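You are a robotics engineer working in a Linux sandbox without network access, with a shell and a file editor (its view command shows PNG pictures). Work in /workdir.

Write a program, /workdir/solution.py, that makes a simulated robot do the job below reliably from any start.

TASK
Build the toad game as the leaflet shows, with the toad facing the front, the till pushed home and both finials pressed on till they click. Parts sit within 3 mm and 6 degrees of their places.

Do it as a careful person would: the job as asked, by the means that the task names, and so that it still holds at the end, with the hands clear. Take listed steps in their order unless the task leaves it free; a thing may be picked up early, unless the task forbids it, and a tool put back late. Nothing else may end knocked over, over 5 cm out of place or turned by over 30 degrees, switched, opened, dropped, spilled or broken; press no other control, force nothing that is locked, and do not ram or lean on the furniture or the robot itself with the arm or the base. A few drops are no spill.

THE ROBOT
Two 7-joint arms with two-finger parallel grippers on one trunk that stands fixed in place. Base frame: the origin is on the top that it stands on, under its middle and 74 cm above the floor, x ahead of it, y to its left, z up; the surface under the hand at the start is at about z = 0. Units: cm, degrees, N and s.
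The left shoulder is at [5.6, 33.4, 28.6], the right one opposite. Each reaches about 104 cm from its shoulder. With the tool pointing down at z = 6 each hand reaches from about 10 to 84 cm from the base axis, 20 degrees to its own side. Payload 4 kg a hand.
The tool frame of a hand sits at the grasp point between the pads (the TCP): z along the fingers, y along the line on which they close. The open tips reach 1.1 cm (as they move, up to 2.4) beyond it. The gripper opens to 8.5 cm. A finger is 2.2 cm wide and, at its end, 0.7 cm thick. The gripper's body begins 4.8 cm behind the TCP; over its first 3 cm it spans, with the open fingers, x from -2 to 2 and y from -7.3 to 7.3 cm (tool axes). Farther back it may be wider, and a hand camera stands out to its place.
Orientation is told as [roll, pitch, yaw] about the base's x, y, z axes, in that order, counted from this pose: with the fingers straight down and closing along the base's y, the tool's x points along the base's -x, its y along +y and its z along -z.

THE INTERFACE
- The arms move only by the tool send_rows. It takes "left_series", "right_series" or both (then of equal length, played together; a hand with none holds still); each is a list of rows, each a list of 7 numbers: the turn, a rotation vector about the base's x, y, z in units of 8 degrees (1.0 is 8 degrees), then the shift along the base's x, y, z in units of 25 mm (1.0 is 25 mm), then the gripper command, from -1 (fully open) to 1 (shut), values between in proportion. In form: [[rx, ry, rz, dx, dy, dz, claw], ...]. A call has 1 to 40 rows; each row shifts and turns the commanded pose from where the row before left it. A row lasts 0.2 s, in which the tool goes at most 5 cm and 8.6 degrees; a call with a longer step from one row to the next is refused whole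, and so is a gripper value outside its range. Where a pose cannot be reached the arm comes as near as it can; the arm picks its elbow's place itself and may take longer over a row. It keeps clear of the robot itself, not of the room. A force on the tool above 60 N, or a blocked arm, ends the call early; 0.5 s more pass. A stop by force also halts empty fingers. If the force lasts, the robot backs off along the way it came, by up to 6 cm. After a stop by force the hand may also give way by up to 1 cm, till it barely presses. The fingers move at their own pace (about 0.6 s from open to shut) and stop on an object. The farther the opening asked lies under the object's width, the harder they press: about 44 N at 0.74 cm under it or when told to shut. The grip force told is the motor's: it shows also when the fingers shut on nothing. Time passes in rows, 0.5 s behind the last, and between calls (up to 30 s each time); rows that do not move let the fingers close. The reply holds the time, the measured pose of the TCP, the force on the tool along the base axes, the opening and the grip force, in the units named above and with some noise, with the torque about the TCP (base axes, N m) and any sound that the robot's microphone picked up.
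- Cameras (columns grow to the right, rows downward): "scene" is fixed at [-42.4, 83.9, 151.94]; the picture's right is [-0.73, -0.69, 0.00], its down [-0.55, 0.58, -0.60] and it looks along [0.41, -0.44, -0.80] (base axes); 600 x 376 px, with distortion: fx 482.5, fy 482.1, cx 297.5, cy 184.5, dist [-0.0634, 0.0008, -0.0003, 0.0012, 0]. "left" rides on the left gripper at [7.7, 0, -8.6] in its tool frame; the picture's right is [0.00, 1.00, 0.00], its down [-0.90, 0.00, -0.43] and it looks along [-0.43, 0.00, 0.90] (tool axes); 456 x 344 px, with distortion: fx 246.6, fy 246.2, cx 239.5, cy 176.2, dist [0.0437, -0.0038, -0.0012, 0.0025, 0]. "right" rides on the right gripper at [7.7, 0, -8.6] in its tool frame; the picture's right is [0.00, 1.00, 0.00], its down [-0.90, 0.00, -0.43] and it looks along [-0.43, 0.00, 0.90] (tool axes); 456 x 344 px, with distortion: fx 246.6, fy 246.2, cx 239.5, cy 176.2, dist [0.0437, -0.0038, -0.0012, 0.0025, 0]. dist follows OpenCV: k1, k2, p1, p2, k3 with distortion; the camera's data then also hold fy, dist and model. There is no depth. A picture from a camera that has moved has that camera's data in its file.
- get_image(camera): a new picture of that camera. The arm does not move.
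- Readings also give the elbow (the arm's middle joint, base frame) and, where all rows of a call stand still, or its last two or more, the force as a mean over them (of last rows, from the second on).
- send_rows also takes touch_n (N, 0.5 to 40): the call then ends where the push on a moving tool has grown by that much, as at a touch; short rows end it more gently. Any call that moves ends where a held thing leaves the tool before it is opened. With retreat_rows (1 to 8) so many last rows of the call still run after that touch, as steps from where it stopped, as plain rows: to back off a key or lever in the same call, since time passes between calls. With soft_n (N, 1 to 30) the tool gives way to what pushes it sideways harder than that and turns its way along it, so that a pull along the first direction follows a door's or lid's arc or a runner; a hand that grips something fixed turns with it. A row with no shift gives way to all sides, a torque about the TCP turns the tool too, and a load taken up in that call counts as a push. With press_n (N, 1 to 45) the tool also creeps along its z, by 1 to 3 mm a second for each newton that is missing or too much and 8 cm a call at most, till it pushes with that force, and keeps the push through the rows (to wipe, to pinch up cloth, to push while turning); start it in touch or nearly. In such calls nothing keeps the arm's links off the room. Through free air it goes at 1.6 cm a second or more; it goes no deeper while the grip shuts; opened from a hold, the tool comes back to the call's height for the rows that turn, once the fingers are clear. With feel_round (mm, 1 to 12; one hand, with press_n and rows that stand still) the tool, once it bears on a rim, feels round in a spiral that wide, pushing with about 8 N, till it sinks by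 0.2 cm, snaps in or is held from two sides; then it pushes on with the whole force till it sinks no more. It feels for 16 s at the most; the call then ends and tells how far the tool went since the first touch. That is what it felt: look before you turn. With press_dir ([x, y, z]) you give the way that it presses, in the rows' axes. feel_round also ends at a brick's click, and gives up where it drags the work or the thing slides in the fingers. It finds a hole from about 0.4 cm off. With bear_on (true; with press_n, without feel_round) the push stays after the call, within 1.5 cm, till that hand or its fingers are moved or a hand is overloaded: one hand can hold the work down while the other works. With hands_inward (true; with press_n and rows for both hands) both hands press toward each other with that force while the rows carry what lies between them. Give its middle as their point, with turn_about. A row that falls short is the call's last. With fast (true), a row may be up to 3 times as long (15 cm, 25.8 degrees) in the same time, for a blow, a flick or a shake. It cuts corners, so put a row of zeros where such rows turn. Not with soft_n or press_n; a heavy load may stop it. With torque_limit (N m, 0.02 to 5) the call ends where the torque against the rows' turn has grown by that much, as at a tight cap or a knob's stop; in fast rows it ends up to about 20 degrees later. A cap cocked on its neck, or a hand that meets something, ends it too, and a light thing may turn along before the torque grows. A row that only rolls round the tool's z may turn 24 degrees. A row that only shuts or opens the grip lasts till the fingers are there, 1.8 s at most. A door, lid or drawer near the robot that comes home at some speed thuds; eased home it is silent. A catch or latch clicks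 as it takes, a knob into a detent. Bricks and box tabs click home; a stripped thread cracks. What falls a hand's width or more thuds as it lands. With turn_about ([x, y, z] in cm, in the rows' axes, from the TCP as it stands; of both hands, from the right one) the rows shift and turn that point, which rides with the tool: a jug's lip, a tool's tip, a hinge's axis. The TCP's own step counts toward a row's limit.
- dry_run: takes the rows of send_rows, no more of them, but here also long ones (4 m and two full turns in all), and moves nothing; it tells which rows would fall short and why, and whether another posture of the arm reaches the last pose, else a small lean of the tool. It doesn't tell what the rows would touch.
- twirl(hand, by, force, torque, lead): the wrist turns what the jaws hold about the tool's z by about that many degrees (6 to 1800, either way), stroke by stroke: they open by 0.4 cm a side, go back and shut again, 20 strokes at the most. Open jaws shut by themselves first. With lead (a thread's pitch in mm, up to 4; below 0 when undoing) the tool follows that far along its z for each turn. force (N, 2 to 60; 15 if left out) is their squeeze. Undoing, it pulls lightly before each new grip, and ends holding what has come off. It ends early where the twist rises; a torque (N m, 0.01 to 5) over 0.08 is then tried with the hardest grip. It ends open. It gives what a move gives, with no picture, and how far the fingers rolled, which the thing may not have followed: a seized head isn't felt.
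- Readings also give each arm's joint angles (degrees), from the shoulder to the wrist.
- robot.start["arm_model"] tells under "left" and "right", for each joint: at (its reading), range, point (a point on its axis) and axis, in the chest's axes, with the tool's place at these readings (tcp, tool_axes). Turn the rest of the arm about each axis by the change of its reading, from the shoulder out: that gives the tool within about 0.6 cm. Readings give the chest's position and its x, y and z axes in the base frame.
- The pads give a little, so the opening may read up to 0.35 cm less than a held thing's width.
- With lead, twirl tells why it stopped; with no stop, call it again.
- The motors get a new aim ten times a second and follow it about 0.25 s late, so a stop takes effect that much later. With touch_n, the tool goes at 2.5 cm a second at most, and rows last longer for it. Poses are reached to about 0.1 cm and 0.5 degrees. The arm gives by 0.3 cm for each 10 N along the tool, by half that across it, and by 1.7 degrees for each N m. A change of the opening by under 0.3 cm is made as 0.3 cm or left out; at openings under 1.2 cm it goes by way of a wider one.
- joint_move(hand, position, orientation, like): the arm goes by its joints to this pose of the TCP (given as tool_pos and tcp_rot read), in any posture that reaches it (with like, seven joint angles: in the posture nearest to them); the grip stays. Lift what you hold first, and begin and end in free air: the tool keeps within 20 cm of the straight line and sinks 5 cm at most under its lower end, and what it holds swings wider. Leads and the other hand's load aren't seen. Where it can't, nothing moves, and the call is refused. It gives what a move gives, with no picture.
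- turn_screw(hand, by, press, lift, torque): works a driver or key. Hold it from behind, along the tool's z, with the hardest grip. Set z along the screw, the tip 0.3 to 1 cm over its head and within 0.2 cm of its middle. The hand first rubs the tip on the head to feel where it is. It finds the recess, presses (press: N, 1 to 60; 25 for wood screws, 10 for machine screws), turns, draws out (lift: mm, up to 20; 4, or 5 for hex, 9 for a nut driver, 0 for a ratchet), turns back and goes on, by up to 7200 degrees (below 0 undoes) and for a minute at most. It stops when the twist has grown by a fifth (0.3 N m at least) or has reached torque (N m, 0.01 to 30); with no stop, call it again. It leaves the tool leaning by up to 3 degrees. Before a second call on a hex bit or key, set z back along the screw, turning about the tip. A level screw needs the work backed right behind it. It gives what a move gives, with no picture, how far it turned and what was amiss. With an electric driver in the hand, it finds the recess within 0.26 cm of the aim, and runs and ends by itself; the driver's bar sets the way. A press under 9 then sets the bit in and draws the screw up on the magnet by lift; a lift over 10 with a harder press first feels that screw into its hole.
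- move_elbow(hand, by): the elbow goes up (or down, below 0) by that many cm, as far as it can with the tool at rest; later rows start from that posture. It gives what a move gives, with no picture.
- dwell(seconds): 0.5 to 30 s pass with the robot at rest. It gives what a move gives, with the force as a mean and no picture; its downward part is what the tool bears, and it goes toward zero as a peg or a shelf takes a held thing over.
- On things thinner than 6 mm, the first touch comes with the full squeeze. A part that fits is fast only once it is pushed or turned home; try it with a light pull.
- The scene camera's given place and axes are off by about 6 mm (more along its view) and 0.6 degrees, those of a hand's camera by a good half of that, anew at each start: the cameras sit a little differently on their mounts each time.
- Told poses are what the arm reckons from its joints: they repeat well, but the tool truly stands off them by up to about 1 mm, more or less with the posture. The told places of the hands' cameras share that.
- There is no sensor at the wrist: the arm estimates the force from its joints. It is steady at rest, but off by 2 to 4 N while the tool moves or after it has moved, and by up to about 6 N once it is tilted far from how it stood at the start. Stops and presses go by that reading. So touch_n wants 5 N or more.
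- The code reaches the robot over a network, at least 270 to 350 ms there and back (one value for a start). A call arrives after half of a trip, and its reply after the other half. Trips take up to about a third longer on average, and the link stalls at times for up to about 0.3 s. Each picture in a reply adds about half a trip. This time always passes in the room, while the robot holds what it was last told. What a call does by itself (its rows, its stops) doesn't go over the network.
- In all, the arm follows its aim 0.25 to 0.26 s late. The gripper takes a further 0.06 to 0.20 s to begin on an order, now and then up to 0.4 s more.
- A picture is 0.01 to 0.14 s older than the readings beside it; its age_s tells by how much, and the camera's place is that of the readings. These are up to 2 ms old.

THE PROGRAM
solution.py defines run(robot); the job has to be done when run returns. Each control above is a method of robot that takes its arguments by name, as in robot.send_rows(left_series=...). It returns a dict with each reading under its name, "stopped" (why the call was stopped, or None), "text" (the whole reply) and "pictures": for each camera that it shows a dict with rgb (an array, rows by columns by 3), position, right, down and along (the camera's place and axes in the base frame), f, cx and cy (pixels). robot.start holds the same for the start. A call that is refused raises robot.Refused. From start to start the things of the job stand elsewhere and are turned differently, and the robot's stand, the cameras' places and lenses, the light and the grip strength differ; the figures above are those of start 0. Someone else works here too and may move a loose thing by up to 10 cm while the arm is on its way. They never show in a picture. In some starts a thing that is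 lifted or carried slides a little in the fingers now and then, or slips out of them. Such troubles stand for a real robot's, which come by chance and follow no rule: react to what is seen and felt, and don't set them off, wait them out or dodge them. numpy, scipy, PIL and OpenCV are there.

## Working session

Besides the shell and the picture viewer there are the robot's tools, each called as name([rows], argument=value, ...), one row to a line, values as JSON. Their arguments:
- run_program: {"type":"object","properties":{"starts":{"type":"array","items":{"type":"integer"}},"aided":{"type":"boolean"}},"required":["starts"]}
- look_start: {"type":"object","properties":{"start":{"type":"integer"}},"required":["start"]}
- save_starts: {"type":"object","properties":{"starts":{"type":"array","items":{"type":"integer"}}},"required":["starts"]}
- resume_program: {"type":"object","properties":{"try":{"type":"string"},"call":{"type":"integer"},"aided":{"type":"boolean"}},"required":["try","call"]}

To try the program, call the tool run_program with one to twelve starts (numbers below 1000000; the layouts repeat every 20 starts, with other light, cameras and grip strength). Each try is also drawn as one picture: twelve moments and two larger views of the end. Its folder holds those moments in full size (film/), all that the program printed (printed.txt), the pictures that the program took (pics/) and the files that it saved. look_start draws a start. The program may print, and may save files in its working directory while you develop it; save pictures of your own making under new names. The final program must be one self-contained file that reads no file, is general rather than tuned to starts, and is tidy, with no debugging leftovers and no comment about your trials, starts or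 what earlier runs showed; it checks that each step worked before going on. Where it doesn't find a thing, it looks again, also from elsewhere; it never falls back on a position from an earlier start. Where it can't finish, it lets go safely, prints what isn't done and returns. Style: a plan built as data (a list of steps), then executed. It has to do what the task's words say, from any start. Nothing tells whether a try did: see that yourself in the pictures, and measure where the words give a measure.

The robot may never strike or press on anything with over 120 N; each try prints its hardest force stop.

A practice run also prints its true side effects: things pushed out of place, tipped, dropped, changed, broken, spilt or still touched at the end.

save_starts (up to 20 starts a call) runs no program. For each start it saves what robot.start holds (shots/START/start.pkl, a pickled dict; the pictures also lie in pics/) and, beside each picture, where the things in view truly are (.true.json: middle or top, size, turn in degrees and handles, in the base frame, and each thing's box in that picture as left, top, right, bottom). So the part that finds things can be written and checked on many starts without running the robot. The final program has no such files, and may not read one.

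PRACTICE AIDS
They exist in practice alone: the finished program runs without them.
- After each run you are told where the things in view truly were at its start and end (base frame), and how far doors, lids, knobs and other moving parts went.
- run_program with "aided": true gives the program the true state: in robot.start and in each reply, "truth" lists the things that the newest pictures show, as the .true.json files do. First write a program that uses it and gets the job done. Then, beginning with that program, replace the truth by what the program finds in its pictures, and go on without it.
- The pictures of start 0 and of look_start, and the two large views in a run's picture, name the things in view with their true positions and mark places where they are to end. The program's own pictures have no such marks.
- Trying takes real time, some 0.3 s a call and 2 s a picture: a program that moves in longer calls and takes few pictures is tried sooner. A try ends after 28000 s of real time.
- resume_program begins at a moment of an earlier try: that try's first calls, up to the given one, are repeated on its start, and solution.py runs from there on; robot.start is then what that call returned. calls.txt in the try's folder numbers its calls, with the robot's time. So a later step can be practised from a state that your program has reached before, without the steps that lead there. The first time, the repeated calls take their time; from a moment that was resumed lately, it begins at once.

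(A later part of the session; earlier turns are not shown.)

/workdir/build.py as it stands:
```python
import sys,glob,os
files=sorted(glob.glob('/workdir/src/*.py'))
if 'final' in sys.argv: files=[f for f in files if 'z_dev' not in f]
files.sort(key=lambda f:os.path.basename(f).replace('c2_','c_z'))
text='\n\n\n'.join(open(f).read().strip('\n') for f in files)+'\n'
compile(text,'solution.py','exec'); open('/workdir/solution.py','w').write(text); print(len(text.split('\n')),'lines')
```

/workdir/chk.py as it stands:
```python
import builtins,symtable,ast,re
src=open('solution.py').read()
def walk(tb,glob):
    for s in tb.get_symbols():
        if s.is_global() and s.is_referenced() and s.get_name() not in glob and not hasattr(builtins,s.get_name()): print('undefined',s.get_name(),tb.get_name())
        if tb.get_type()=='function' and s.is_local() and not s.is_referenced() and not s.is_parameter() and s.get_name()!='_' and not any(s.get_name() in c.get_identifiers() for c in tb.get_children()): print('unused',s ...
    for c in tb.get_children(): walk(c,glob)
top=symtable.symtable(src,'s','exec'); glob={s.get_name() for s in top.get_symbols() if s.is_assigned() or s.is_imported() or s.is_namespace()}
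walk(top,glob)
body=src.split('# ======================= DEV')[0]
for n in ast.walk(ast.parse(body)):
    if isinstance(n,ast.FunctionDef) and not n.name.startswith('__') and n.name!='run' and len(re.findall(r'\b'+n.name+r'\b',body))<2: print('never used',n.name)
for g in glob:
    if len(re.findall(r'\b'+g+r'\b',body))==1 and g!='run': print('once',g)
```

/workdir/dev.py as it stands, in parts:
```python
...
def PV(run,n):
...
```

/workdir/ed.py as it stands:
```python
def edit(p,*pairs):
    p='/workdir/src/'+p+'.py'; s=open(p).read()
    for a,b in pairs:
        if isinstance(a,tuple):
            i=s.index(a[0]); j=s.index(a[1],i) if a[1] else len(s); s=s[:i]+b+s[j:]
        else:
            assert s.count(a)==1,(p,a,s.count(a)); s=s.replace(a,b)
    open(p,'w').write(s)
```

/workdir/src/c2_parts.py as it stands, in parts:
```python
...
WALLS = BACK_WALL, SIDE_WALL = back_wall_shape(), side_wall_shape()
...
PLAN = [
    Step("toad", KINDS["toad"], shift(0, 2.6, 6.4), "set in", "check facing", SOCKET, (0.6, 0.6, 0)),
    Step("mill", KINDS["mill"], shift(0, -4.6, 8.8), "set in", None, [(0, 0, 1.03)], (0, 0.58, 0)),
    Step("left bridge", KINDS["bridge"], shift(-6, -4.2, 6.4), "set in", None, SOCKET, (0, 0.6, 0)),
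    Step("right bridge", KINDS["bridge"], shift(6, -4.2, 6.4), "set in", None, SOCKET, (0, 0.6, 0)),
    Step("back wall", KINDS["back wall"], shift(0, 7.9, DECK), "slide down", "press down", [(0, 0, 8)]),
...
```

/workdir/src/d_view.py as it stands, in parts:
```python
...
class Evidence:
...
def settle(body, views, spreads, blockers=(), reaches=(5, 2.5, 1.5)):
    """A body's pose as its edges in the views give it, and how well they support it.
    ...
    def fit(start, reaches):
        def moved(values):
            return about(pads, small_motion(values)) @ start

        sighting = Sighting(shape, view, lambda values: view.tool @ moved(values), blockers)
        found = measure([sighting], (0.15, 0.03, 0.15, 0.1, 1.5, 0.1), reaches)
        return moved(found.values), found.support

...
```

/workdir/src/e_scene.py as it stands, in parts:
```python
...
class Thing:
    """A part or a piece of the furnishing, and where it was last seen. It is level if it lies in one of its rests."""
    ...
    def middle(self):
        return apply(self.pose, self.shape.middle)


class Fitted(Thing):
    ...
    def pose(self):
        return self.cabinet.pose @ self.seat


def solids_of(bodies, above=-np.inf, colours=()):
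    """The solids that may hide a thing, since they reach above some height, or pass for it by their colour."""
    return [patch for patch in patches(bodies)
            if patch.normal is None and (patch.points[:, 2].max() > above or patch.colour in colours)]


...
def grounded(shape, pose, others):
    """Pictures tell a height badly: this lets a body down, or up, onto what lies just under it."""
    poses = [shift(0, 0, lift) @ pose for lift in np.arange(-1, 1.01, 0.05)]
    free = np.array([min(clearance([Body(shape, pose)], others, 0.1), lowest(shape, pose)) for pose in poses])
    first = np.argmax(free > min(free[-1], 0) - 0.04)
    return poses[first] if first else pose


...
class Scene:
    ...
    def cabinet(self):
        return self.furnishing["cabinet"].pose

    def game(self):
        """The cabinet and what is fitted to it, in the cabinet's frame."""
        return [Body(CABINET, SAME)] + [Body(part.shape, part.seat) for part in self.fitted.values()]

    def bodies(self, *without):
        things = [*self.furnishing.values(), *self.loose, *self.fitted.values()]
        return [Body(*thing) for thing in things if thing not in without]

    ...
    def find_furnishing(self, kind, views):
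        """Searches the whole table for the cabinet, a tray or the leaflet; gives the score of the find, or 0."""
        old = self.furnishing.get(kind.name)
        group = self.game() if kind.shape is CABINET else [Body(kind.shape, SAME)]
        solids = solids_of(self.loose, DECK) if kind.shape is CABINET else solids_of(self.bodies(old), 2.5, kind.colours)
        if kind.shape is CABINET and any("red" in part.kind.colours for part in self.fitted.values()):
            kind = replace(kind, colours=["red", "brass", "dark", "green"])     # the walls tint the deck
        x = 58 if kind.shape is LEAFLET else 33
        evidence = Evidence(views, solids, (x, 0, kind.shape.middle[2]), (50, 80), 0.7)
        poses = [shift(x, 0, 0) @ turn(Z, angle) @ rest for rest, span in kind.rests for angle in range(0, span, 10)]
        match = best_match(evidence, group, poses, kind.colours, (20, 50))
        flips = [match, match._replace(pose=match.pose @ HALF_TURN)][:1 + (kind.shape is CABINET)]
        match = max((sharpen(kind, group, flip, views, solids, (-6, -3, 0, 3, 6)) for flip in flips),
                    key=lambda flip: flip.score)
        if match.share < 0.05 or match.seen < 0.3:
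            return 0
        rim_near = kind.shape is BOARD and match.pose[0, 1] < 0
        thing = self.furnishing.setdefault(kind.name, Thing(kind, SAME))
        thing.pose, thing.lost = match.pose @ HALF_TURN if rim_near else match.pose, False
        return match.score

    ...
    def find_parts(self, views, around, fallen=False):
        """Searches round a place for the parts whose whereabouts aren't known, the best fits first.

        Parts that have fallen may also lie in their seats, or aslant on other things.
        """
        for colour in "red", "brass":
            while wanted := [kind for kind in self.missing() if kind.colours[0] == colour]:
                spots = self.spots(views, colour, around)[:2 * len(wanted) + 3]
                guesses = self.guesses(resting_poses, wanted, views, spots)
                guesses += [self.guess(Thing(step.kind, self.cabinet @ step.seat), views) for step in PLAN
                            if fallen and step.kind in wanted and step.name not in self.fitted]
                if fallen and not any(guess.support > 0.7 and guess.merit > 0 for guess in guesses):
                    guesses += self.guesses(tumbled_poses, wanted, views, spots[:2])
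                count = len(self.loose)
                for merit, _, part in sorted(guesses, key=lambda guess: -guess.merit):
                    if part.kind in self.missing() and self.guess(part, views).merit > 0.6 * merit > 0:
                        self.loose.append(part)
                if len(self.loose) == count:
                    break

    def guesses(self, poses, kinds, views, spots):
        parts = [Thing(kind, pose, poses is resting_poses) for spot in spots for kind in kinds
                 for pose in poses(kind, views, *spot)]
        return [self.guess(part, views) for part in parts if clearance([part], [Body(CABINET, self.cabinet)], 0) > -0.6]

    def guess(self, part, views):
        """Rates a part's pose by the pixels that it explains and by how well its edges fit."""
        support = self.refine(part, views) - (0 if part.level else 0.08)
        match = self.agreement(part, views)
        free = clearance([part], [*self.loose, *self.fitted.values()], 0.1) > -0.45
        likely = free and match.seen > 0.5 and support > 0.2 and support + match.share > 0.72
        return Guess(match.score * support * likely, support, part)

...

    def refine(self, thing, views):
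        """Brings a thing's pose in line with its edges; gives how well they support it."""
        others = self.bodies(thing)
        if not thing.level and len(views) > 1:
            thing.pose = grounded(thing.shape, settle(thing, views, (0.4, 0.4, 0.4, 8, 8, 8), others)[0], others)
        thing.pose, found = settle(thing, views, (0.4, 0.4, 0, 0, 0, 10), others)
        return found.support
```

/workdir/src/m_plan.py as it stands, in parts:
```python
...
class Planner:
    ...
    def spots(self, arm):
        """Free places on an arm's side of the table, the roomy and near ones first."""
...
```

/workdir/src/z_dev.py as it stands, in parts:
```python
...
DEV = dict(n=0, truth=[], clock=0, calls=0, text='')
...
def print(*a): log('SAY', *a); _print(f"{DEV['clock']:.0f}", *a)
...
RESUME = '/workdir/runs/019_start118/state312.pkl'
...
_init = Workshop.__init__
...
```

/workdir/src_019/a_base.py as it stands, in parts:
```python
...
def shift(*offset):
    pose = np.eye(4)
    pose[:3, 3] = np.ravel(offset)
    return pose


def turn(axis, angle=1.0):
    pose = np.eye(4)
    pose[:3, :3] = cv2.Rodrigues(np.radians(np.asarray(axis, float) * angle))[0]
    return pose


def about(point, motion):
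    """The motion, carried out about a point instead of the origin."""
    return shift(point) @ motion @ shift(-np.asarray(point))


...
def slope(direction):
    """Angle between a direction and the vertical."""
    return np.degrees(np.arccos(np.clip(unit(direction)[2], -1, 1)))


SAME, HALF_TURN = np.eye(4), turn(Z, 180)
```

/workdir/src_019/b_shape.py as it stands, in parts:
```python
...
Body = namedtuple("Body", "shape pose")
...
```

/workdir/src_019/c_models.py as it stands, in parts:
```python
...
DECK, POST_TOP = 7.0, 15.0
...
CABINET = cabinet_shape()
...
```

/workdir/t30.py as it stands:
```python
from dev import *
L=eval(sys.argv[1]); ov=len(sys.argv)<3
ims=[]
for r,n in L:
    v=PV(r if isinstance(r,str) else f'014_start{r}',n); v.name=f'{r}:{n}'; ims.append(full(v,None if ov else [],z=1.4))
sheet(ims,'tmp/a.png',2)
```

```bash
cd /workdir && export OMP_NUM_THREADS=1 && python - <<'E'
from ed import edit
edit('e_scene',('''        old = self.furnishing.get(kind.name)
        group = self.game() if kind.shape is CABINET else [Body(kind.shape, SAME)]
        solids = solids_of(self.loose, DECK) if kind.shape is CABINET else solids_of(self.bodies(old), 2.5, kind.colours)
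        if kind.shape is CABINET and any("red" in part.kind.colours for part in self.fitted.values()):
            kind = replace(kind, colours=["red", "brass", "dark", "green"])     # the walls tint the deck
''','''        if kind.shape is CABINET:
            group, solids = self.game(), solids_of(self.loose, DECK)
            if any(part.shape in WALLS for part in self.fitted.values()):       # the walls tint the deck
                kind = replace(kind, colours=["red", "brass", "dark", "green"])
        else:
            group = [Body(kind.shape, SAME)]
            solids = solids_of(self.bodies(self.furnishing.get(kind.name)), 2.5, kind.colours)
'''))
E
python build.py && python chk.py | grep -v unused; awk 'length>120' src/[a-o]*.py
```

```text
2457 lines
```

resume_program(try="019_start118", call=312, aided=true)

```text
start 118: the program ran to its end; ended at 634 s after 0 calls; force stops 0; side effects: none; picture: runs/020_start118/film.png
truly, at the start (base frame, cm): toad game cabinet middle [34.3, 14.5, 7.9], turned -96.0 degrees; back wall middle [34.0, 44.5, 5.0], turned 0.0 degrees; side wall middle [34.0, 39.0, 4.6], turned 0.0 degrees; side wall middle [34.0, 33.5, 4.6], turned 0.0 degrees; brass toad middle [37.5, -7.0, 3.5], turned -93.0 degrees; brass mill middle [43.9, -7.3, 1.9], turned -93.0 degrees; brass bridge middle [36.9, -13.5, 2.7], turned 79.0 degrees; brass bridge middle [37.5, -19.5, 2.7], turned -3.0 degrees; score till middle [29.1, -12.7, 2.3], turned -93.0 degrees; brass finial middle [44.0, -15.9, 2.4], turned -93.0 degrees; brass finial middle [43.8, -20.3, 2.4], turned -93.0 degrees; brass parts board middle [35.6, -13.0, 1.0], turned -93.0 degrees; toad game leaflet middle [61.0, -18.5, 13.3], turned -92.0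 degrees; wall board rack middle [34.0, 39.0, 1.1], turned -90.0 degrees
truly, at the end (base frame, cm): toad game cabinet middle [35.1, 13.7, 7.9], turned -90.0 degrees; back wall middle [43.0, 13.7, 11.2], turned 90.0 degrees; side wall middle [34.2, 3.8, 12.4], turned 1.0 degrees; side wall middle [35.1, 23.6, 10.8], turned 0.0 degrees; brass toad middle [37.5, 13.7, 9.1], turned -91.0 degrees; brass mill middle [30.6, 13.8, 8.8], turned 90.0 degrees; brass bridge middle [31.0, 19.7, 8.3], turned 90.0 degrees; brass bridge middle [30.9, 7.7, 8.3], turned 90.0 degrees; score till middle [29.1, -12.7, 2.3], turned -93.0 degrees; brass finial middle [44.0, -15.9, 2.4], turned -93.0 degrees; brass finial middle [43.8, -20.3, 2.4], turned -93.0 degrees; brass parts board middle [35.6, -13.0, 1.0], turned -93.0 degrees; toad game leaflet middle [61.0, -18.5, 13.3], turned -92.0 degrees; wall board rack middle [34.0, 39.1, 1.1], turned -90.0 degrees
0 Traceback (most recent call last):
  File "solution.py", line 2454, in run
    try: _run(Spy(robot))
         ~~~~^^^^^^^^^^^^
  File "solution.py", line 2301, in run
    builder = Builder(robot, PLAN)
  File "solution.py", line 1843, in __init__
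    super().__init__(robot)
    ~~~~~~~~~~~~~~~~^^^^^^^
  File "solution.py", line 2446, in dev_init
    DEV['builder'] = s; _init(s, robot)
                        ~~~~~^^^^^^^^^^
  File "solution.py", line 1674, in __init__
    self.arms = self.right, self.left = Arm(robot, "right"), Arm(robot, "left")
                                        ~~~^^^^^^^^^^^^^^^^
  File "solution.py", line 1275, in __init__
    self.camera = Camera(robot.start["pictures"][side], self.tool)
                         ~~~~~~~~~~~~~~~~~~~~~~~^^^^^^
KeyError: 'right'
```

```bash
cd /workdir && export OMP_NUM_THREADS=1 && python - <<'E'
from ed import edit
edit('z_dev',("    DEV['builder'] = s; _init(s, robot)\n","    if RESUME: robot.start = {**robot.start, 'pictures': {c: robot.r.get_image(camera=c)['pictures'][c] for c in ('left', 'right')}}\n    DEV['builder'] = s; _init(s, robot)\n"))
E
python build.py
```

```text
2458 lines
```

resume_program(try="019_start118", call=312, aided=true)

```text
start 118: the program ran to its end; ended at 1644 s after 468 calls; force stops 0; side effects: none; picture: runs/021_start118/film.png
truly, at the start (base frame, cm): toad game cabinet middle [34.3, 14.5, 7.9], turned -96.0 degrees; back wall middle [34.0, 44.5, 5.0], turned 0.0 degrees; side wall middle [34.0, 39.0, 4.6], turned 0.0 degrees; side wall middle [34.0, 33.5, 4.6], turned 0.0 degrees; brass toad middle [37.5, -7.0, 3.5], turned -93.0 degrees; brass mill middle [43.9, -7.3, 1.9], turned -93.0 degrees; brass bridge middle [36.9, -13.5, 2.7], turned 79.0 degrees; brass bridge middle [37.5, -19.5, 2.7], turned -3.0 degrees; score till middle [29.1, -12.7, 2.3], turned -93.0 degrees; brass finial middle [44.0, -15.9, 2.4], turned -93.0 degrees; brass finial middle [43.8, -20.3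, 2.4], turned -93.0 degrees; brass parts board middle [35.6, -13.0, 1.0], turned -93.0 degrees; toad game leaflet middle [61.0, -18.5, 13.3], turned -92.0 degrees; wall board rack middle [34.0, 39.0, 1.1], turned -90.0 degrees
truly, at the end (base frame, cm): toad game cabinet middle [37.0, 12.5, 7.9], turned -79.0 degrees; back wall middle [44.8, 14.0, 11.2], turned 101.0 degrees; side wall middle [38.9, 2.7, 10.8], turned 10.0 degrees; side wall middle [35.2, 22.2, 10.8], turned 10.0 degrees; brass toad middle [39.4, 12.9, 9.1], turned -80.0 degrees; brass mill middle [32.5, 11.6, 8.8], turned 101.0 degrees; brass bridge middle [31.8, 17.6, 8.3], turned 102.0 degrees; brass bridge middle [34.0, 5.8, 8.3], turned 100.0 degrees; score till middle [29.8, 11.0, 2.9], turned -79.0 degrees; brass finial middle [46.6, 4.2, 16.6], turned -64.0 degrees; brass finial middle [43.0, 23.6, 16.6], turned -160.0 degrees; wall board rack middle [34.0, 39.1, 1.1], turned -90.0 degrees
670 right wall: it doesn't sit at the height of its seat
820 right wall: it doesn't sit at the height of its seat
872 right wall: a part isn't where it was seen
973 right wall: it doesn't sit at the height of its seat
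1029 right wall: a part isn't where it was seen
1134 right wall: it doesn't sit at the height of its seat
1370 right finial: the finial slipped out of the fingers
1411 right finial: the finial slipped out of the fingers
1644 The toad game is built.
```

```bash
cd /workdir && cat lg.sh; grep -nE "PICK|FOUND|EXPLORED|SAY|DROP|=====|held|short_by|feel<height" runs/021_start118/log.txt | cut -c1-210 | head -120
```

```text
#!/bin/bash
# lg.sh run from to
awk -F'#' -v a=$2 -v b=$3 '$1>=a && $1<=b' /workdir/runs/$1/log.txt | sed 's/ q \[[^]]*\]//' | cut -c1-${4:-170}
3:642#3 l feel<height 15 [40.29 3.84 17.33] e [-0.05 0.00 -1.31] 0.4 F [-0 -0 1] g 0.0 TOUCH
4:644#4 l feel<height 4 [40.33 3.83 17.33] e [-0.09 0.01 -1.31] 0.4 F [0 -1 1] g 0.0 TOUCH
7:648#7 l feel<height 4 [40.33 3.85 17.32] e [-0.09 -0.01 -1.30] 0.1 F [0 -2 1] g 0.0 TOUCH
13:660#13 l feel<height 15 [33.32 3.79 16.52] e [-0.08 0.05 -2.93] 0.4 F [-0 0 2] g 0.0 TOUCH
14:661#14 l feel<height 8 [33.31 3.81 16.51] e [-0.07 0.03 -2.92] 0.4 F [-1 -0 1] g 0.0 TOUCH
17:666#17 l feel<height 8 [33.30 3.78 16.50] e [-0.06 0.06 -2.91] 0.4 F [-0 -0 1] g 0.0 TOUCH
18:667#18 l feel<height 8 [33.30 3.76 16.49] e [-0.06 0.08 -2.90] 0.3 F [-0 -0 1] g 0.0 TOUCH
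21:670#20 SAY right wall: it doesn't sit at the height of its seat
42:705#32 EXPLORED views 3 6 10s
43:705#32 FOUND side wall [34.0 3.9 10.8] tilt 0 level true [([34.2, 3.8, 12.4], 13, 1.0)]
44:705#32 PICK side wall left g [0] 0.8  cost 1.2 open 2.4 [34.0 3.9 10.8] level lean 0
56:735#42    held side wall moved [0.03 -0.00 -0.02] [0.0 -0.6 0.0] sup 0.52 true-est [0.21 0.07 -1.53] tilt 13/0.8 yaw 0.0/0.3
60:738#44    held side wall moved [0.00 0.00 -0.03] [-0.0 -0.1 0.0] sup 0.52 true-est [0.18 0.08 -1.52] tilt 12/0.8 yaw 0.0/0.2
64:741#46    held side wall moved [-0.03 0.00 -0.02] [-0.0 0.1 0.0] sup 0.52 true-est [0.30 0.06 -1.48] tilt 12/0.9 yaw 0.0/0.2
70:753#50    held side wall moved [-0.03 0.00 -0.02] [-0.0 0.1 0.0] sup 0.51 true-est [0.32 0.12 -1.51] tilt 12/1.0 yaw 0.0/0.0
71:753#50    short_by 6.38 6.38 6.38 
77:759#54    held side wall moved [-0.00 -0.00 -0.02] [-0.0 0.2 -0.0] sup 0.52 true-est [0.27 0.10 -1.45] tilt 12/1.2 yaw 0.0/0.0
83:771#58    short_by 1.34 1.33 1.35 
87:776#61    short_by 0.59 0.53 0.63 
94:783#66    advance ======== right wall True (2.5s)
97:790#69 l feel<height 16 [41.16 3.76 17.32] e [-0.08 0.03 -1.30] 0.2 F [-1 -0 2] g 0.0 TOUCH
98:792#70 l feel<height 4 [41.19 3.75 17.33] e [-0.11 0.04 -1.31] 0.4 F [-0 -0 2] g 0.0 TOUCH
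101:797#73 l feel<height 4 [41.21 3.77 17.32] e [-0.13 0.02 -1.30] 0.1 F [-1 -1 2] g 0.0 TOUCH
102:798#74 l feel<height 4 [41.14 3.79 17.31] e [-0.06 0.00 -1.29] 0.1 F [0 -0 1] g 0.0 TOUCH
108:810#80 l feel<height 15 [34.05 3.37 16.40] e [0.04 0.11 -2.81] 0.4 F [0 -1 3] g 0.0 TOUCH
109:811#81 l feel<height 8 [34.08 3.36 16.40] e [0.01 0.12 -2.81] 0.4 F [1 -1 3] g 0.0 TOUCH
112:816#84 l feel<height 8 [34.15 3.43 16.42] e [-0.06 0.05 -2.83] 0.4 F [-1 -1 1] g 0.0 TOUCH
113:817#85 l feel<height 8 [34.16 3.39 16.42] e [-0.07 0.09 -2.83] 0.1 F [-0 0 1] g 0.0 TOUCH
116:820#87 SAY right wall: it doesn't sit at the height of its seat
138:855#99 EXPLORED views 17 20 11s
139:855#99 FOUND side wall [35.5 3.4 10.8] tilt 0 level true [([35.4, 3.4, 12.3], 13, 4.0)]
140:855#99 PICK side wall left g [0] 0.8  cost 1.2 open 2.4 [35.5 3.4 10.8] level lean 0
144:872#101 SAY right wall: a part isn't where it was seen
145:872#101 PICK side wall left g [1] 0.8  cost 4.0 open 2.4 [34.6 3.4 10.8] level lean 0
159:889#113    held side wall moved [-0.03 -0.00 -0.04] [-0.0 0.2 0.0] sup 0.47 true-est [0.83 0.12 -1.45] tilt 13/0.1 yaw 3.0/2.9
164:893#116    held side wall moved [-0.00 -0.00 -0.03] [-0.0 -0.1 -0.0] sup 0.46 true-est [0.86 0.11 -1.43] tilt 12/0.7 yaw 2.0/2.4
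168:896#118    held side wall moved [-0.00 0.00 -0.00] [0.0 -0.1 0.0] sup 0.45 true-est [0.86 0.13 -1.41] tilt 12/0.6 yaw 2.0/2.4
174:909#122    held side wall moved [-0.01 -0.00 -0.04] [0.0 -0.6 0.0] sup 0.46 true-est [0.86 0.11 -1.41] tilt 12/0.3 yaw 3.0/2.6
175:909#122    short_by 6.35 6.28 6.44 
181:914#126    held side wall moved [0.03 0.00 0.02] [-0.0 -0.1 0.0] sup 0.45 true-est [0.88 0.06 -1.48] tilt 11/0.5 yaw 3.0/2.6
187:926#130    short_by 1.41 1.35 1.47 
190:930#132    short_by 0.91 0.80 0.99 
197:936#137    advance ======== right wall True (2.4s)
200:944#140 l feel<height 15 [42.37 3.76 17.33] e [-0.05 -0.03 -1.31] 0.2 F [-0 -1 2] g 0.0 TOUCH
201:945#141 l feel<height 4 [42.38 3.75 17.33] e [-0.06 -0.02 -1.31] 0.2 F [0 -1 2] g 0.0 TOUCH
204:950#144 l feel<height 4 [42.43 3.71 17.32] e [-0.11 0.02 -1.30] 0.3 F [0 -1 1] g 0.0 TOUCH
205:951#145 l feel<height 4 [42.40 3.74 17.32] e [-0.08 -0.01 -1.30] 0.1 F [0 -1 -0] g 0.0 TOUCH
211:963#151 l feel<height 15 [35.27 2.98 16.49] e [0.09 -0.00 -2.90] 0.2 F [-1 0 1] g 0.0 TOUCH
212:964#152 l feel<height 8 [35.30 2.95 16.49] e [0.06 0.03 -2.90] 0.1 F [-1 -0 1] g 0.0 TOUCH
215:969#155 l feel<height 8 [35.33 2.92 16.50] e [0.03 0.06 -2.91] 0.2 F [0 -0 2] g 0.0 TOUCH
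216:970#156 l feel<height 8 [35.31 2.92 16.50] e [0.05 0.06 -2.91] 0.2 F [0 -0 2] g 0.0 TOUCH
219:973#158 SAY right wall: it doesn't sit at the height of its seat
245:1012#173 EXPLORED views 32 35 10s
246:1012#173 FOUND side wall [36.8 3.3 10.8] tilt 0 level true [([36.6, 3.1, 12.4], 14, 6.0)]
247:1012#173 PICK side wall left g [0] 0.8  cost 1.2 open 2.4 [36.8 3.3 10.8] level lean 0
251:1029#175 SAY right wall: a part isn't where it was seen
252:1029#175 PICK side wall right g [0] 0.8  cost 4.4 open 2.4 [35.3 3.0 10.8] level lean 0
264:1051#185    held side wall moved [0.00 0.00 -0.00] [0.0 -0.1 0.0] sup 0.40 true-est [1.25 0.02 -1.46] tilt 13/0.4 yaw 5.0/5.6
268:1054#187    held side wall moved [0.00 -0.00 -0.03] [0.0 -0.1 0.0] sup 0.39 true-est [1.25 0.00 -1.43] tilt 12/0.7 yaw 6.0/6.2
272:1057#189    held side wall moved [0.00 0.00 -0.01] [-0.0 -0.3 0.0] sup 0.38 true-est [1.22 -0.04 -1.53] tilt 12/0.5 yaw 6.0/6.2
278:1069#193    held side wall moved [-0.00 -0.00 -0.02] [-0.0 0.2 -0.0] sup 0.39 true-est [1.28 0.06 -1.50] tilt 12/1.0 yaw 6.0/6.4
279:1069#193    short_by 6.47 6.45 6.49 
286:1076#198    held side wall moved [-0.00 0.00 0.01] [0.0 0.3 0.0] sup 0.38 true-est [1.24 -0.01 -1.53] tilt 12/1.2 yaw 6.0/6.6
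292:1088#202    short_by 1.41 1.41 1.41 
295:1092#204    short_by 0.96 0.91 0.99 
303:1098#209    advance ======== right wall True (2.6s)
306:1106#212 r feel<height 15 [43.61 3.66 17.32] e [-0.03 -0.02 -1.30] 0.6 F [1 -0 1] g 0.0 TOUCH
307:1108#213 r feel<height 4 [43.62 3.67 17.34] e [-0.04 -0.03 -1.32] 0.5 F [1 0 -0] g 0.0 TOUCH
310:1112#216 r feel<height 4 [43.59 3.69 17.32] e [-0.01 -0.05 -1.30] 0.2 F [-0 0 2] g 0.0 TOUCH
316:1124#222 r feel<height 15 [36.68 2.39 16.50] e [0.02 -0.02 -2.91] 0.3 F [-1 -1 3] g 0.0 TOUCH
317:1125#223 r feel<height 8 [36.71 2.37 16.50] e [-0.01 -0.00 -2.91] 0.2 F [0 -0 3] g 0.0 TOUCH
320:1130#226 r feel<height 8 [36.72 2.41 16.48] e [-0.02 -0.04 -2.89] 0.3 F [-0 -2 1] g 0.0 TOUCH
321:1132#227 r feel<height 8 [36.72 2.41 16.48] e [-0.02 -0.04 -2.89] 0.2 F [1 -1 1] g 0.0 TOUCH
324:1134#229 SAY right wall: it doesn't sit at the height of its seat
348:1170#241 EXPLORED views 47 50 11s
349:1170#241 FOUND side wall [38.0 2.8 12.5] tilt 14  true [([38.1, 2.8, 12.4], 14, 8.0)]
350:1170#241 PICK side wall right g [0] 0.8  cost 1.6 open 2.4 [38.0 2.8 12.5]  lean 14
361:1197#250    held side wall moved [-0.20 0.00 -0.02] [0.0 0.0 0.0] sup 0.60 true-est [0.00 -0.03 0.08] tilt 14/14.4 yaw 7.0/7.9
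366:1201#253    held side wall moved [-0.04 -0.00 0.13] [-0.0 0.2 0.0] sup 0.66 true-est [0.12 -0.03 0.00] tilt 2/1.1 yaw 10.0/10.6
370:1204#255    held side wall moved [-0.03 -0.00 0.05] [-0.0 -0.1 -0.0] sup 0.65 true-est [0.13 -0.03 -0.01] tilt 2/1.0 yaw 10.0/10.5
376:1216#259    held side wall moved [0.00 -0.00 0.03] [0.0 0.0 0.0] sup 0.66 true-est [0.12 -0.02 0.00] tilt 2/1.0 yaw 10.0/10.4
377:1216#259    short_by 6.34 6.33 6.34 
381:1219#261    held side wall moved [-0.03 -0.00 0.01] [0.0 0.4 0.0] sup 0.65 true-est [0.12 -0.01 -0.10] tilt 1/1.2 yaw 10.0/10.4
387:1231#265    short_by 1.45 1.39 1.52 
390:1235#267    short_by -0.11 -0.11 -0.11 
398:1242#272    advance ======== right wall True (2.6s)
401:1249#275 r feel<height 16 [43.62 3.67 17.00] e [-0.03 -0.03 -0.98] 0.2 F [1 -2 3] g 0.0 TOUCH
402:1251#276 r feel<height 3 [43.63 3.68 17.00] e [-0.04 -0.04 -0.98] 0.3 F [1 -2 2] g 0.0 TOUCH
405:1256#279 r feel<height 3 [43.63 3.68 16.99] e [-0.04 -0.04 -0.97] 0.3 F [0 -1 1] g 0.0 TOUCH
411:1268#285 r feel<height 15 [36.62 2.43 14.49] e [0.08 -0.07 -0.90] 0.4 F [1 -1 2] g 0.0 TOUCH
412:1269#286 r feel<height 3 [36.66 2.38 14.51] e [0.04 -0.02 -0.92] 0.4 F [1 -1 2] g 0.0 TOUCH
415:1274#289 r feel<height 3 [36.69 2.40 14.57] e [0.01 -0.04 -0.98] 0.2 F [3 0 2] g 0.0 TOUCH
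418:1277#291    advance ======== right wall True 
419:1277#291 PICK finial right g [1] 2.4  cost 2.6 open 3.4 [43.6 -20.3 2.4] level lean 0
437:1313#306    short_by 0.79 0.79 0.79 
447:1323#314    short_by 0.10 0.10 0.10 
448:1323#314    short_by 0.10 0.10 0.10 
457:1331#320    advance ======== left finial True (3.2s)
460:1339#323 r feel<height 15 [42.81 23.65 20.77] e [-0.04 -0.03 -1.10] 0.4 F [1 -1 2] g 0.0 TOUCH
461:1340#324 r feel<height 3 [42.79 23.67 20.76] e [-0.02 -0.05 -1.09] 0.3 F [2 -0 2] g 0.0 TOUCH
464:1345#327 r feel<height 3 [42.76 23.63 20.66] e [0.01 -0.01 -0.99] 0.6 F [0 -2 2] g 0.0 TOUCH
467:1348#329    advance ======== left finial True 
468:1348#329 PICK finial right g [1] 2.4  cost 1.2 open 4.0 [43.8 -15.9 2.4] level lean 0
480:1370#340 r transit<dev_transit 16 [45.33 -4.98 22.03] e [1.05 9.10 -0.03] 33.9 F [-0 -2 2] g 0.0 q [42 28 11 86 -5 66 -76]  heard: thud stopped in row 12 (right hand): the held thing left the tool; the comm
481:1370#340 SAY right finial: the finial slipped out of the fingers
493:1388#348 EXPLORED views 64 67 5s
494:1388#348 FOUND finial [39.4 -25.8 1.1] tilt 101 level true [([39.6, -25.8, 1.1], 101, 29.0)]
495:1388#348 PICK finial right g [5] 2.4 rough cost 4.8 open 4.0 [39.4 -25.8 1.1] level lean 36
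504:1411#356 r pick_up<dev_pick 4 [39.52 -25.24 5.69] e [0.04 -0.01 4.70] 0.1 F [-0 -0 1] g 0.0  stopped in row 1 (right hand): the held thing left the tool; the commanded pose is now the measured one
505:1411#356 SAY right finial: the finial slipped out of the fingers
517:1431#364 EXPLORED views 69 72 6s
518:1431#364 FOUND finial [39.5 -26.6 1.1] tilt 101 level true [([39.7, -26.5, 1.1], 101, 26.0)]
519:1431#364 PICK finial right g [4] 2.4 rough cost 5.0 open 4.0 [39.5 -26.6 1.1] level lean 36
542:1475#382    advance ======== right finial False (3.7s)
543:1475#382 PICK finial right g [1] 2.4  cost 1.2 open 4.0 [38.6 -33.0 1.6] level lean 0
562:1510#398    short_by 0.82 0.81 0.83 
572:1520#406    short_by 0.80 0.80 0.80 
573:1525#407 r press<set_in 3 press_n=10 feel_round=2 [46.31 4.36 17.73] e [0.15 -0.30 0.71] 0.1 F [-0 -1 2] g 2.3  the right tool went since the first touch: [-0.15, 0.27, -0.69] stopped in row 3 (right hand):
577:1529#410    short_by 0.08 0.08 0.08 
585:1535#415    advance ======== right finial True (2.0s)
```

```bash
cd /workdir && export OMP_NUM_THREADS=1 && cat > t95.py <<'E'
from dev import *
run='021_start118'
step=[s for s in PLAN if s.name=='right wall'][0]
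for i,j in (3,6),(17,20),(32,35),(47,50):
    V=[PV(run,n) for n in range(i,j+1)]; sc=V[-1].scene; sc.loose=[p for p in sc.loose if p.kind.name!='side wall']
    T=[t for v in V for t in v.d['truth'] if t['name']=='side wall' and t['tilt']>5][0]
    print(i,T['centre'],T['tilt'])
    def show(n,g): print('  ',n,f'merit {g.merit:.1f} sup {g.support:.2f}',g.part.middle.round(1),round(slope(g.part.pose[:3,2]),1))
    show('seat',sc.guess(Thing(step.kind,sc.cabinet@step.seat),V))
    for a in 4,8,12:
        show(f'tilt{a}',sc.guess(Thing(step.kind,sc.cabinet@step.seat@about((7.4,0,0),turn(Y,a)),False),V))
    show('high',sc.guess(Thing(step.kind,sc.cabinet@step.seat@shift(0,0,2),False),V))
    t=time.time(); sp=sc.spots(V,'red',sc.cabinet[:3,3])
    for g in sorted(sc.guesses(resting_poses,[step.kind],V,sp[:5]),key=lambda g:-g.merit)[:2]: show('rest',g)
    for g in sorted(sc.guesses(tumbled_poses,[step.kind],V,sp[:2]),key=lambda g:-g.merit)[:3]: show('tumb',g)
    print(time.time()-t)
E
python t95.py; python t30.py "[('021_start118',3),('021_start118',4),('021_start118',1),('021_start118',2)]"
```

```text
3 [34.2, 3.8, 12.4] 13
   seat merit 49.9 sup 0.60 [34.6  3.9 10.8] 0.0
   tilt4 merit 66.4 sup 0.82 [34.4  3.9 13. ] 13.6
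   tilt8 merit 69.8 sup 0.84 [34.4  3.9 13. ] 13.6
   tilt12 merit 58.7 sup 0.76 [34.4  3.9 13.2] 13.8
   high merit 47.2 sup 0.67 [34.5  3.9 13.4] 13.7
   rest merit 42.8 sup 0.56 [36.6  3.9 10.8] 0.0
   tumb merit 96.9 sup 0.80 [34.5  3.9 10. ] 172.7
   tumb merit 96.8 sup 0.80 [34.5  3.9 10. ] 172.7
   tumb merit 96.4 sup 0.79 [34.5  3.9 10.1] 172.6
9.852978706359863
17 [35.4, 3.4, 12.3] 13
   seat merit 48.9 sup 0.56 [35.9  3.4 10.8] 0.0
   tilt4 merit 90.6 sup 0.92 [35.5  3.5 12.4] 13.6
   tilt8 merit 54.3 sup 0.72 [35.7  3.5 13.2] 13.6
   tilt12 merit 47.3 sup 0.68 [35.8  3.5 13.4] 13.7
   high merit 63.3 sup 0.78 [35.7  3.5 13. ] 13.4
   tumb merit -0.0 sup 0.19 [ 55.9 -13.8   3.1] 144.7
   tumb merit -0.0 sup -0.07 [ 56.7 -12.8   3.6] 32.3
   tumb merit 0.0 sup -0.08 [64.5 -8.6 12.7] 19.4
8.378545045852661
32 [36.6, 3.1, 12.4] 14
   seat merit 37.7 sup 0.46 [37.1  3.3 10.8] 0.0
   tilt4 merit 91.4 sup 0.94 [36.7  3.2 12.5] 14.5
   tilt8 merit 52.9 sup 0.70 [36.9  3.2 13.3] 14.3
   tilt12 merit 54.2 sup 0.72 [36.9  3.2 13.3] 14.3
   high merit 91.6 sup 0.94 [36.7  3.2 12.5] 14.5
   tumb merit 0.0 sup 0.26 [66.3 -4.4  9. ] 109.3
   tumb merit 0.0 sup 0.22 [65.3 -4.6 11.2] 61.6
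   tumb merit -0.0 sup -0.08 [70.1  0.5  7.1] 61.2
10.055177211761475
47 [38.1, 2.8, 12.4] 14
   seat merit 44.1 sup 0.43 [38.1  2.6 10.8] 0.0
   tilt4 merit 106.8 sup 0.90 [38.   2.8 12.5] 14.4
   tilt8 merit 105.4 sup 0.89 [38.   2.8 12.5] 14.5
   tilt12 merit 62.3 sup 0.66 [38.2  2.8 13.2] 14.3
   high merit 104.6 sup 0.89 [38.   2.8 12.5] 14.4
   rest merit 49.9 sup 0.48 [37.6  2.4 10.8] 0.0
   rest merit 23.9 sup 0.26 [40.3  3.2 10.8] 0.0
   tumb merit 106.3 sup 0.90 [38.   2.8 12.5] 14.4
   tumb merit 101.1 sup 0.72 [38.2  2.8 10. ] 173.3
   tumb merit 100.0 sup 0.71 [38.2  2.8 10. ] 173.4
9.561285495758057
```

View /workdir/tmp/a.png

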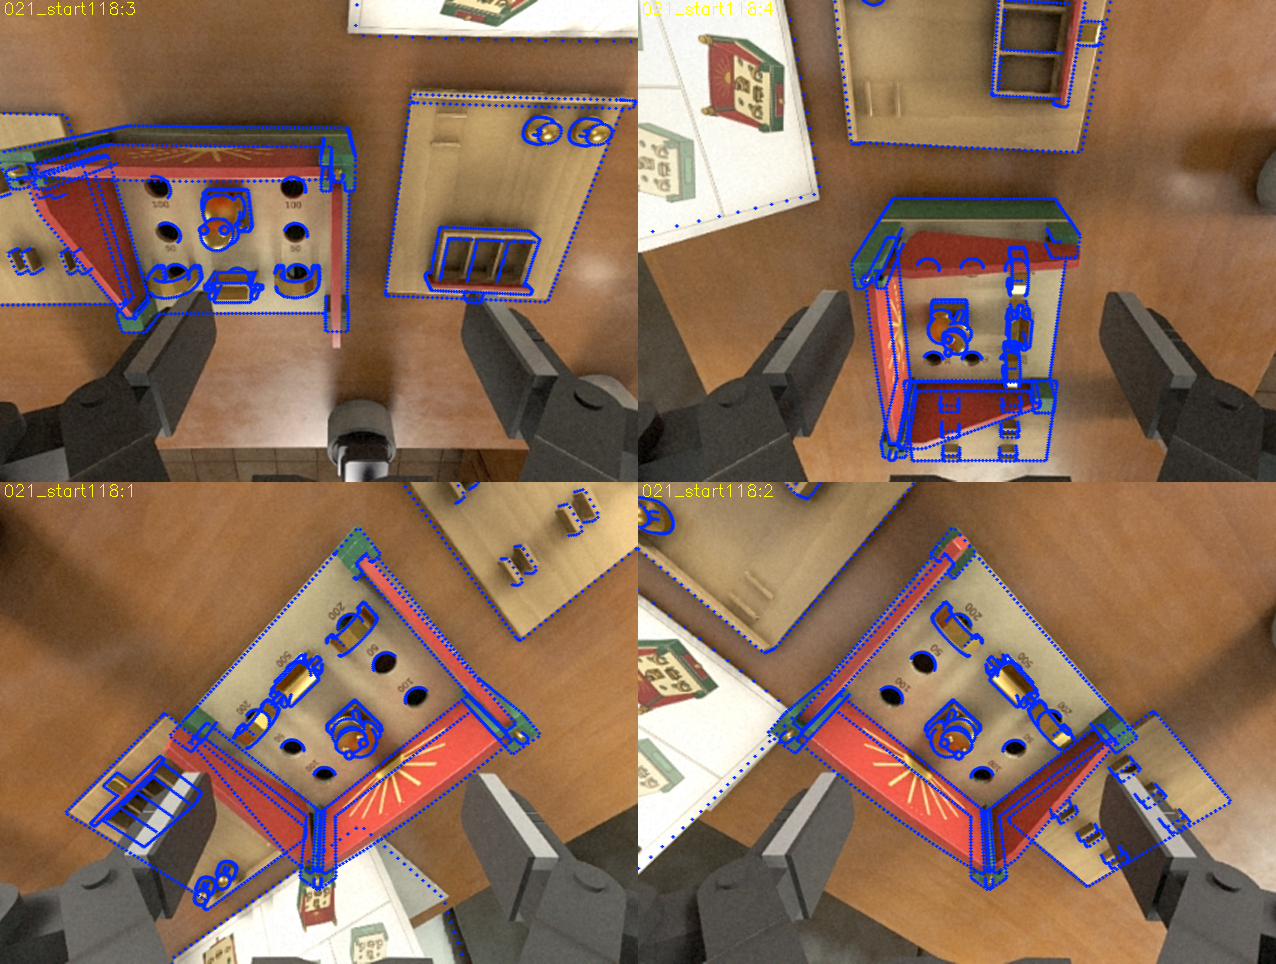

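```bash
cd /workdir && export OMP_NUM_THREADS=1 && cp -r src src_021 && cat > e3.py <<'E'
from ed import edit
edit('e_scene',('''                guesses += [self.guess(Thing(step.kind, self.cabinet @ step.seat), views) for step in PLAN
                            if fallen and step.kind in wanted and step.name not in self.fitted]
''','''                guesses += [self.guess(part, views) for part in self.in_seats() if fallen and part.kind in wanted]
'''),
('''    def guesses(self, poses, kinds, views, spots):
''','''    def in_seats(self):
        """Parts as they would lie in the seats that count as empty; walls may also have caught on the way down."""
        return [Thing(step.kind, self.cabinet @ shift(0, 0, rise) @ step.seat, not rise) for step in PLAN
                for rise in ((0, 2) if step.kind.shape in WALLS else (0,)) if step.name not in self.fitted]

    def guesses(self, poses, kinds, views, spots):
'''),
(('    def refine(self, thing, views):',None),'''    def refine(self, thing, views):
        """Brings a thing's pose in line with its edges; gives how well they support it."""
        others, starts = self.bodies(thing), [(thing.pose, 0)]
        if not thing.level and len(views) > 1:
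            afloat = settle(thing, views, (0.4, 0.4, 0.4, 8, 8, 8), others)[0]
            starts = [(grounded(thing.shape, afloat, others), 0), (afloat, 0.1)]
        fits = [(*settle(Body(thing.shape, pose), views, (0.4, 0.4, 0, 0, 0, 10), others), doubt)
                for pose, doubt in starts]
        thing.pose, found, doubt = max(fits, key=lambda fit: fit[1].support - fit[2])
        return found.support - doubt
'''))
E
python e3.py && python t95.py | grep -vE "tilt[48]|tilt12"; cat t73.py t82.py
```

```text
3 [34.2, 3.8, 12.4] 13
   seat merit 49.9 sup 0.60 [34.6  3.9 10.8] 0.0
   high merit 77.0 sup 0.81 [34.3  3.9 12.5] 13.7
   rest merit 42.8 sup 0.56 [36.6  3.9 10.8] 0.0
   tumb merit 96.9 sup 0.80 [34.5  3.9 10. ] 172.7
   tumb merit 96.8 sup 0.80 [34.5  3.9 10. ] 172.7
   tumb merit 96.4 sup 0.79 [34.5  3.9 10.1] 172.6
10.139916181564331
17 [35.4, 3.4, 12.3] 13
   seat merit 48.9 sup 0.56 [35.9  3.4 10.8] 0.0
   high merit 84.9 sup 0.82 [35.4  3.5 12.1] 13.4
   tumb merit -0.0 sup 0.19 [ 55.9 -13.8   3.1] 144.7
   tumb merit -0.0 sup -0.07 [ 56.7 -12.8   3.6] 32.3
   tumb merit 0.0 sup -0.08 [64.5 -8.6 12.7] 19.4
8.293795108795166
32 [36.6, 3.1, 12.4] 14
   seat merit 37.7 sup 0.46 [37.1  3.3 10.8] 0.0
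   high merit 91.6 sup 0.94 [36.7  3.2 12.5] 14.5
   tumb merit 0.0 sup 0.39 [66.3 -4.8  8. ] 109.3
   tumb merit 0.0 sup 0.22 [65.3 -4.6 11.2] 61.6
   tumb merit -0.0 sup -0.08 [70.1  0.5  7.1] 61.2
10.497317790985107
47 [38.1, 2.8, 12.4] 14
   seat merit 44.1 sup 0.43 [38.1  2.6 10.8] 0.0
   high merit 104.6 sup 0.89 [38.   2.8 12.5] 14.4
   rest merit 49.9 sup 0.48 [37.6  2.4 10.8] 0.0
   rest merit 23.9 sup 0.26 [40.3  3.2 10.8] 0.0
   tumb merit 106.3 sup 0.90 [38.   2.8 12.5] 14.4
   tumb merit 101.1 sup 0.72 [38.2  2.8 10. ] 173.3
   tumb merit 100.0 sup 0.71 [38.2  2.8 10. ] 173.4
8.98714828491211
from dev import *
import re
from multiprocessing import Pool
def cases(pattern):
    C=[]
    for run in sorted(glob.glob('runs/'+pattern)):
        L=open(run+'/log.txt').read().split('\n'); seen=set()
        for i,l in enumerate(L):
            m=re.search(r'EXPLORED views (\d+) (\d+)',l); f=m and re.search(r'FOUND ([a-z ]+) \[.*true \[\((\[.*\]), (\d+), (.*)\)\]',L[i+1])
            if f:
                c=eval(f[2]); k=(f[1],tuple(np.round(c)),int(f[3])//20)
                if k not in seen: seen.add(k); C.append((run[5:],int(m[1]),int(m[2]),f[1],np.array(c),int(f[3]),float(f[4])))
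    return C
def load_case(c):
    run,a,b,name,centre,tilt,yaw=c
    V=[PV(run,n) for n in range(a,b+1)]; sc=V[-1].scene
    sc.loose=[p for p in sc.loose if not (p.kind.name==name and length(p.middle[:2]-centre[:2])<2.5)]
    if not any(k.name==name for k in sc.missing()):
        sc.loose.remove(min((p for p in sc.loose if p.kind.name==name),key=lambda p:length(p.middle-centre)))
    return V,sc
def one(c):
    run,a,b,name,centre,tilt,yaw=c
    V,sc=load_case(c); n=len(sc.loose); t0=time.time()
    sc.find_parts(V,np.mean([v.tool[:3,3] for v in V],0),True)
    o=f'{run[2:]} {a} {name} {centre} t{tilt} y{yaw:.0f}: '
    for p in sc.loose[n:]:
        s=sc.refine(p,V); e=length(p.middle-centre); dt=slope(p.pose[:3,2])-tilt
        if name=='mill': dt=0
        dy=(heading(p.pose[:3,0])-yaw+180)%360-180
        o+=f"{'' if p.kind.name==name else p.kind.name} {'L' if p.level else 'T'} err {e:.2f} dt {dt:.0f} dy {dy:.0f} sup {s:.2f} {'BAD' if e>.45 or abs(dt)>8 else ''}"
    pickle.dump([(p.kind.name,p.pose,p.level) for p in sc.loose[n:]],open(f'tmp/found_{run}_{a}.pkl','wb'))
    return o+('' if sc.loose[n:] else 'NONE')+f' {time.time()-t0:.0f}s'
if __name__=='__main__':
    for o in Pool(2).imap(one,cases(sys.argv[1])): print(o,flush=True)
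from dev import *
from multiprocessing import Pool
def one(run):
    L=open(f'runs/{run}/log.txt').read(); N=[int(l.split()[2]) for l in L.split('\n') if ' LOOK ' in l][-2:] if 'is built' in L else []
    if len(N)<2: return run+' -'
    V=[PV(run,n) for n in N]; sc=V[-1].scene; f=sc.fitted.pop('toad')
    G=[sc.refine(p,V)*max(sc.agreement(p,V).score,1) for p in [Thing(f.kind,f.pose@turn(Z,a)) for a in range(0,360,90)]]
    return run+' '+' '.join(f'{g/G[0]:.2f}' for g in G)
if __name__=='__main__':
    for o in Pool(2).imap(one,[r[5:] for r in sorted(glob.glob('runs/01[467]_*'))]): print(o)
```

```bash
cd /workdir && export OMP_NUM_THREADS=1 && timeout 560 python t73.py "01[89]_*" > tmp/t73_new.txt; cat tmp/t73_new.txt | cut -c1-150
```

```text
8_start60 26 mill [36.5 -5.4  1.9] t45 y66:  L err 0.05 dt 0 dy -1 sup 0.67  6s
8_start60 52 side wall [24.2 29.4  1.3] t87 y153:  T err 0.39 dt -0 dy -0 sup 0.84  7s
8_start64 28 bridge [ 37.1 -13.3   2.7] t0 y-1:  L err 0.08 dt 0 dy 0 sup 0.80  1s
8_start64 50 side wall [34.  17.1  3.8] t0 y-13:  L err 0.04 dt 0 dy 0 sup 0.85  2s
8_start64 82 till [ 32.  -11.8   2.3] t0 y-116:  L err 0.82 dt 0 dy 0 sup 0.51 BAD 11s
8_start64 93 till [50.9  8.3  1.5] t0 y175:  L err 0.09 dt 0 dy -0 sup 0.76  3s
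8_start68 28 bridge [ 35.8 -24.1   2.7] t0 y0:  L err 0.11 dt 0 dy -0 sup 0.90  1s
8_start68 50 side wall [33.5 23.5  4.6] t0 y0:  L err 0.06 dt 0 dy 0 sup 0.93  2s
8_start72 28 bridge [ 33.1 -29.2   2.7] t0 y-4:  L err 0.10 dt 0 dy 179 sup 0.90  1s
8_start72 33 bridge [ 32.1 -29.4   1.5] t90 y4:  L err 0.09 dt 0 dy 0 sup 0.91  1s
8_start72 55 back wall [ 6.8 22.1  0.4] t90 y-161:  L err 0.04 dt 0 dy 180 sup 0.85  2s
8_start73 28 bridge [ 39.  -21.8   1.5] t90 y37:  L err 0.05 dt 0 dy -0 sup 0.80  1s
8_start73 53 side wall [42.8 18.7  3.8] t0 y3:  L err 0.16 dt 0 dy 0 sup 0.84  2s
8_start73 58 side wall [34.  24.   4.6] t9 y0:  T err 1.80 dt 149 dy 3 sup 0.77 BAD 13s
8_start76 22 bridge [ 37.5 -21.1   2.7] t0 y-109:  L err 0.08 dt 0 dy -180 sup 1.02  1s
8_start76 29 bridge [46.4 -8.4  1.8] t165 y-15:  T err 0.09 dt 1 dy -1 sup 0.84  7s
8_start76 41 bridge [ 39.1 -41.5   0.7] t90 y-180:  L err 0.04 dt 0 dy 0 sup 0.86  1s
8_start76 56 back wall [21.8 19.2  1. ] t81 y-11:  T err 0.09 dt 1 dy -180 sup 0.76  15s
8_start76 60 back wall [18.1 17.4  0.4] t90 y-11:  L err 0.13 dt 0 dy -180 sup 0.76  2s
8_start76 88 side wall [38.5 14.2  0.4] t90 y-5:  L err 0.10 dt 0 dy 0 sup 0.85  2s
8_start76 121 till [ 26.6 -21.6   2.3] t0 y-57:  L err 0.04 dt 0 dy 0 sup 0.66  11s
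8_start81 24 bridge [ 37.9 -20.7   1.5] t90 y4:  L err 0.17 dt 0 dy -0 sup 0.66  11s
8_start81 58 side wall [33.2 22.5  7.4] t90 y23:  T err 0.10 dt 0 dy -96 sup 0.73  7s
8_start83 22 bridge [ 36.  -17.8   2.7] t0 y10:  L err 0.04 dt 0 dy 2 sup 0.62  4s
8_start83 36 back wall [34.5 39.5  5. ] t0 y0:  L err 0.15 dt 0 dy 0 sup 0.94  1s
8_start86 39 back wall [32.8 16.1 12.7] t10 y0:  T err 0.16 dt 0 dy 180 sup 0.95  7s
8_start86 66 finial [ 43.8 -25.8   2.4] t0 y-110:  L err 0.08 dt 0 dy 115 sup 0.90  1s
8_start91 24 mill [ 44.4 -23.4   2.1] t57 y-56:  T err 0.11 dt 0 dy -179 sup 0.70  5s
8_start91 29 mill [ 43.7 -24.4   1.9] t45 y-69:  L err 0.10 dt 0 dy -179 sup 0.61  5s
8_start91 39 bridge [ 37.9 -28.1   2.7] t0 y0:  L err 0.12 dt 0 dy 0 sup 0.62  4s
8_start91 61 side wall [33.5 18.4  4.6] t0 y0:  L err 0.17 dt 0 dy 0 sup 0.98  2s
8_start91 94 till [44.   0.   2.9] t0 y95:  L err 0.14 dt 0 dy 1 sup 0.45  13s
8_start95 24 mill [ 43.2 -17.3   1.9] t45 y-89:  L err 0.03 dt 0 dy -179 sup 0.62  6s
8_start95 42 back wall [33.4 27.3  5.1] t41 y-5:  T err 0.29 dt 0 dy -179 sup 0.81  14s
8_start95 50 back wall [60.4  5.   0.4] t90 y101:  L err 0.22 dt 0 dy 1 sup 0.80  2s
8_start95 70 side wall [34.1 29.1  4.6] t0 y0:  L err 0.25 dt 0 dy 0 sup 0.91  1s
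8_start95 90 finial [ 43.2 -35.5   1.1] t101 y-95:  L err 0.16 dt 0 dy 9 sup 0.40  6s
9_start102 63 till [ 32.2 -15.    2.3] t0 y-95:  L err 0.09 dt 0 dy -0 sup 0.64  12s
9_start103 22 bridge [ 36.4 -18.1   2.7] t0 y0:  L err 0.11 dt 0 dy 0 sup 0.97  1s
9_start107 18 mill [ 42.5 -16.    1.9] t45 y-90:  L err 0.18 dt 0 dy 180 sup 0.65  5s
9_start107 35 back wall [34.2 34.5  5. ] t0 y0:  L err 0.10 dt 0 dy -0 sup 0.92  1s
9_start107 76 till [ 33.5 -23.1   2.3] t0 y-89:  L err 0.21 dt 0 dy -0 sup 0.66  10s
9_start109 67 finial [ 40.5 -46.8   1.1] t101 y-51:  L err 0.08 dt 0 dy 16 sup 0.49  5s
9_start109 78 finial [ 39.9 -40.7   1.6] t0 y-61:  L err 0.05 dt 0 dy 61 sup 0.66  5s
9_start109 87 till [ 29.8 -29.3   2.3] t0 y-109:  L err 0.03 dt 0 dy -0 sup 0.70  24s
9_start112 60 finial [ 39.3 -16.1   1.6] t0 y67:  L err 0.09 dt 0 dy -78 sup 0.84  1s
9_start115 62 finial [ 31.9 -45.9   1.6] t0 y-93:  L err 0.24 dt 0 dy 91 sup 0.73  1s
9_start117 61 finial [ 43.  -29.5   2.4] t0 y-90:  L err 0.15 dt 0 dy 99 sup 0.56  6s
9_start118 46 side wall [33.9 39.1  4.6] t0 y-1:  L err 0.09 dt 0 dy 0 sup 0.95  1s
9_start119 24 bridge [ 45.9 -11.4   1.9] t0 y29:  L err 0.03 dt 0 dy 0 sup 0.89  1s
9_start119 59 finial [ 43.  -50.    1.1] t101 y-60:  L err 0.06 dt 0 dy -176 sup 0.71  1s
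```

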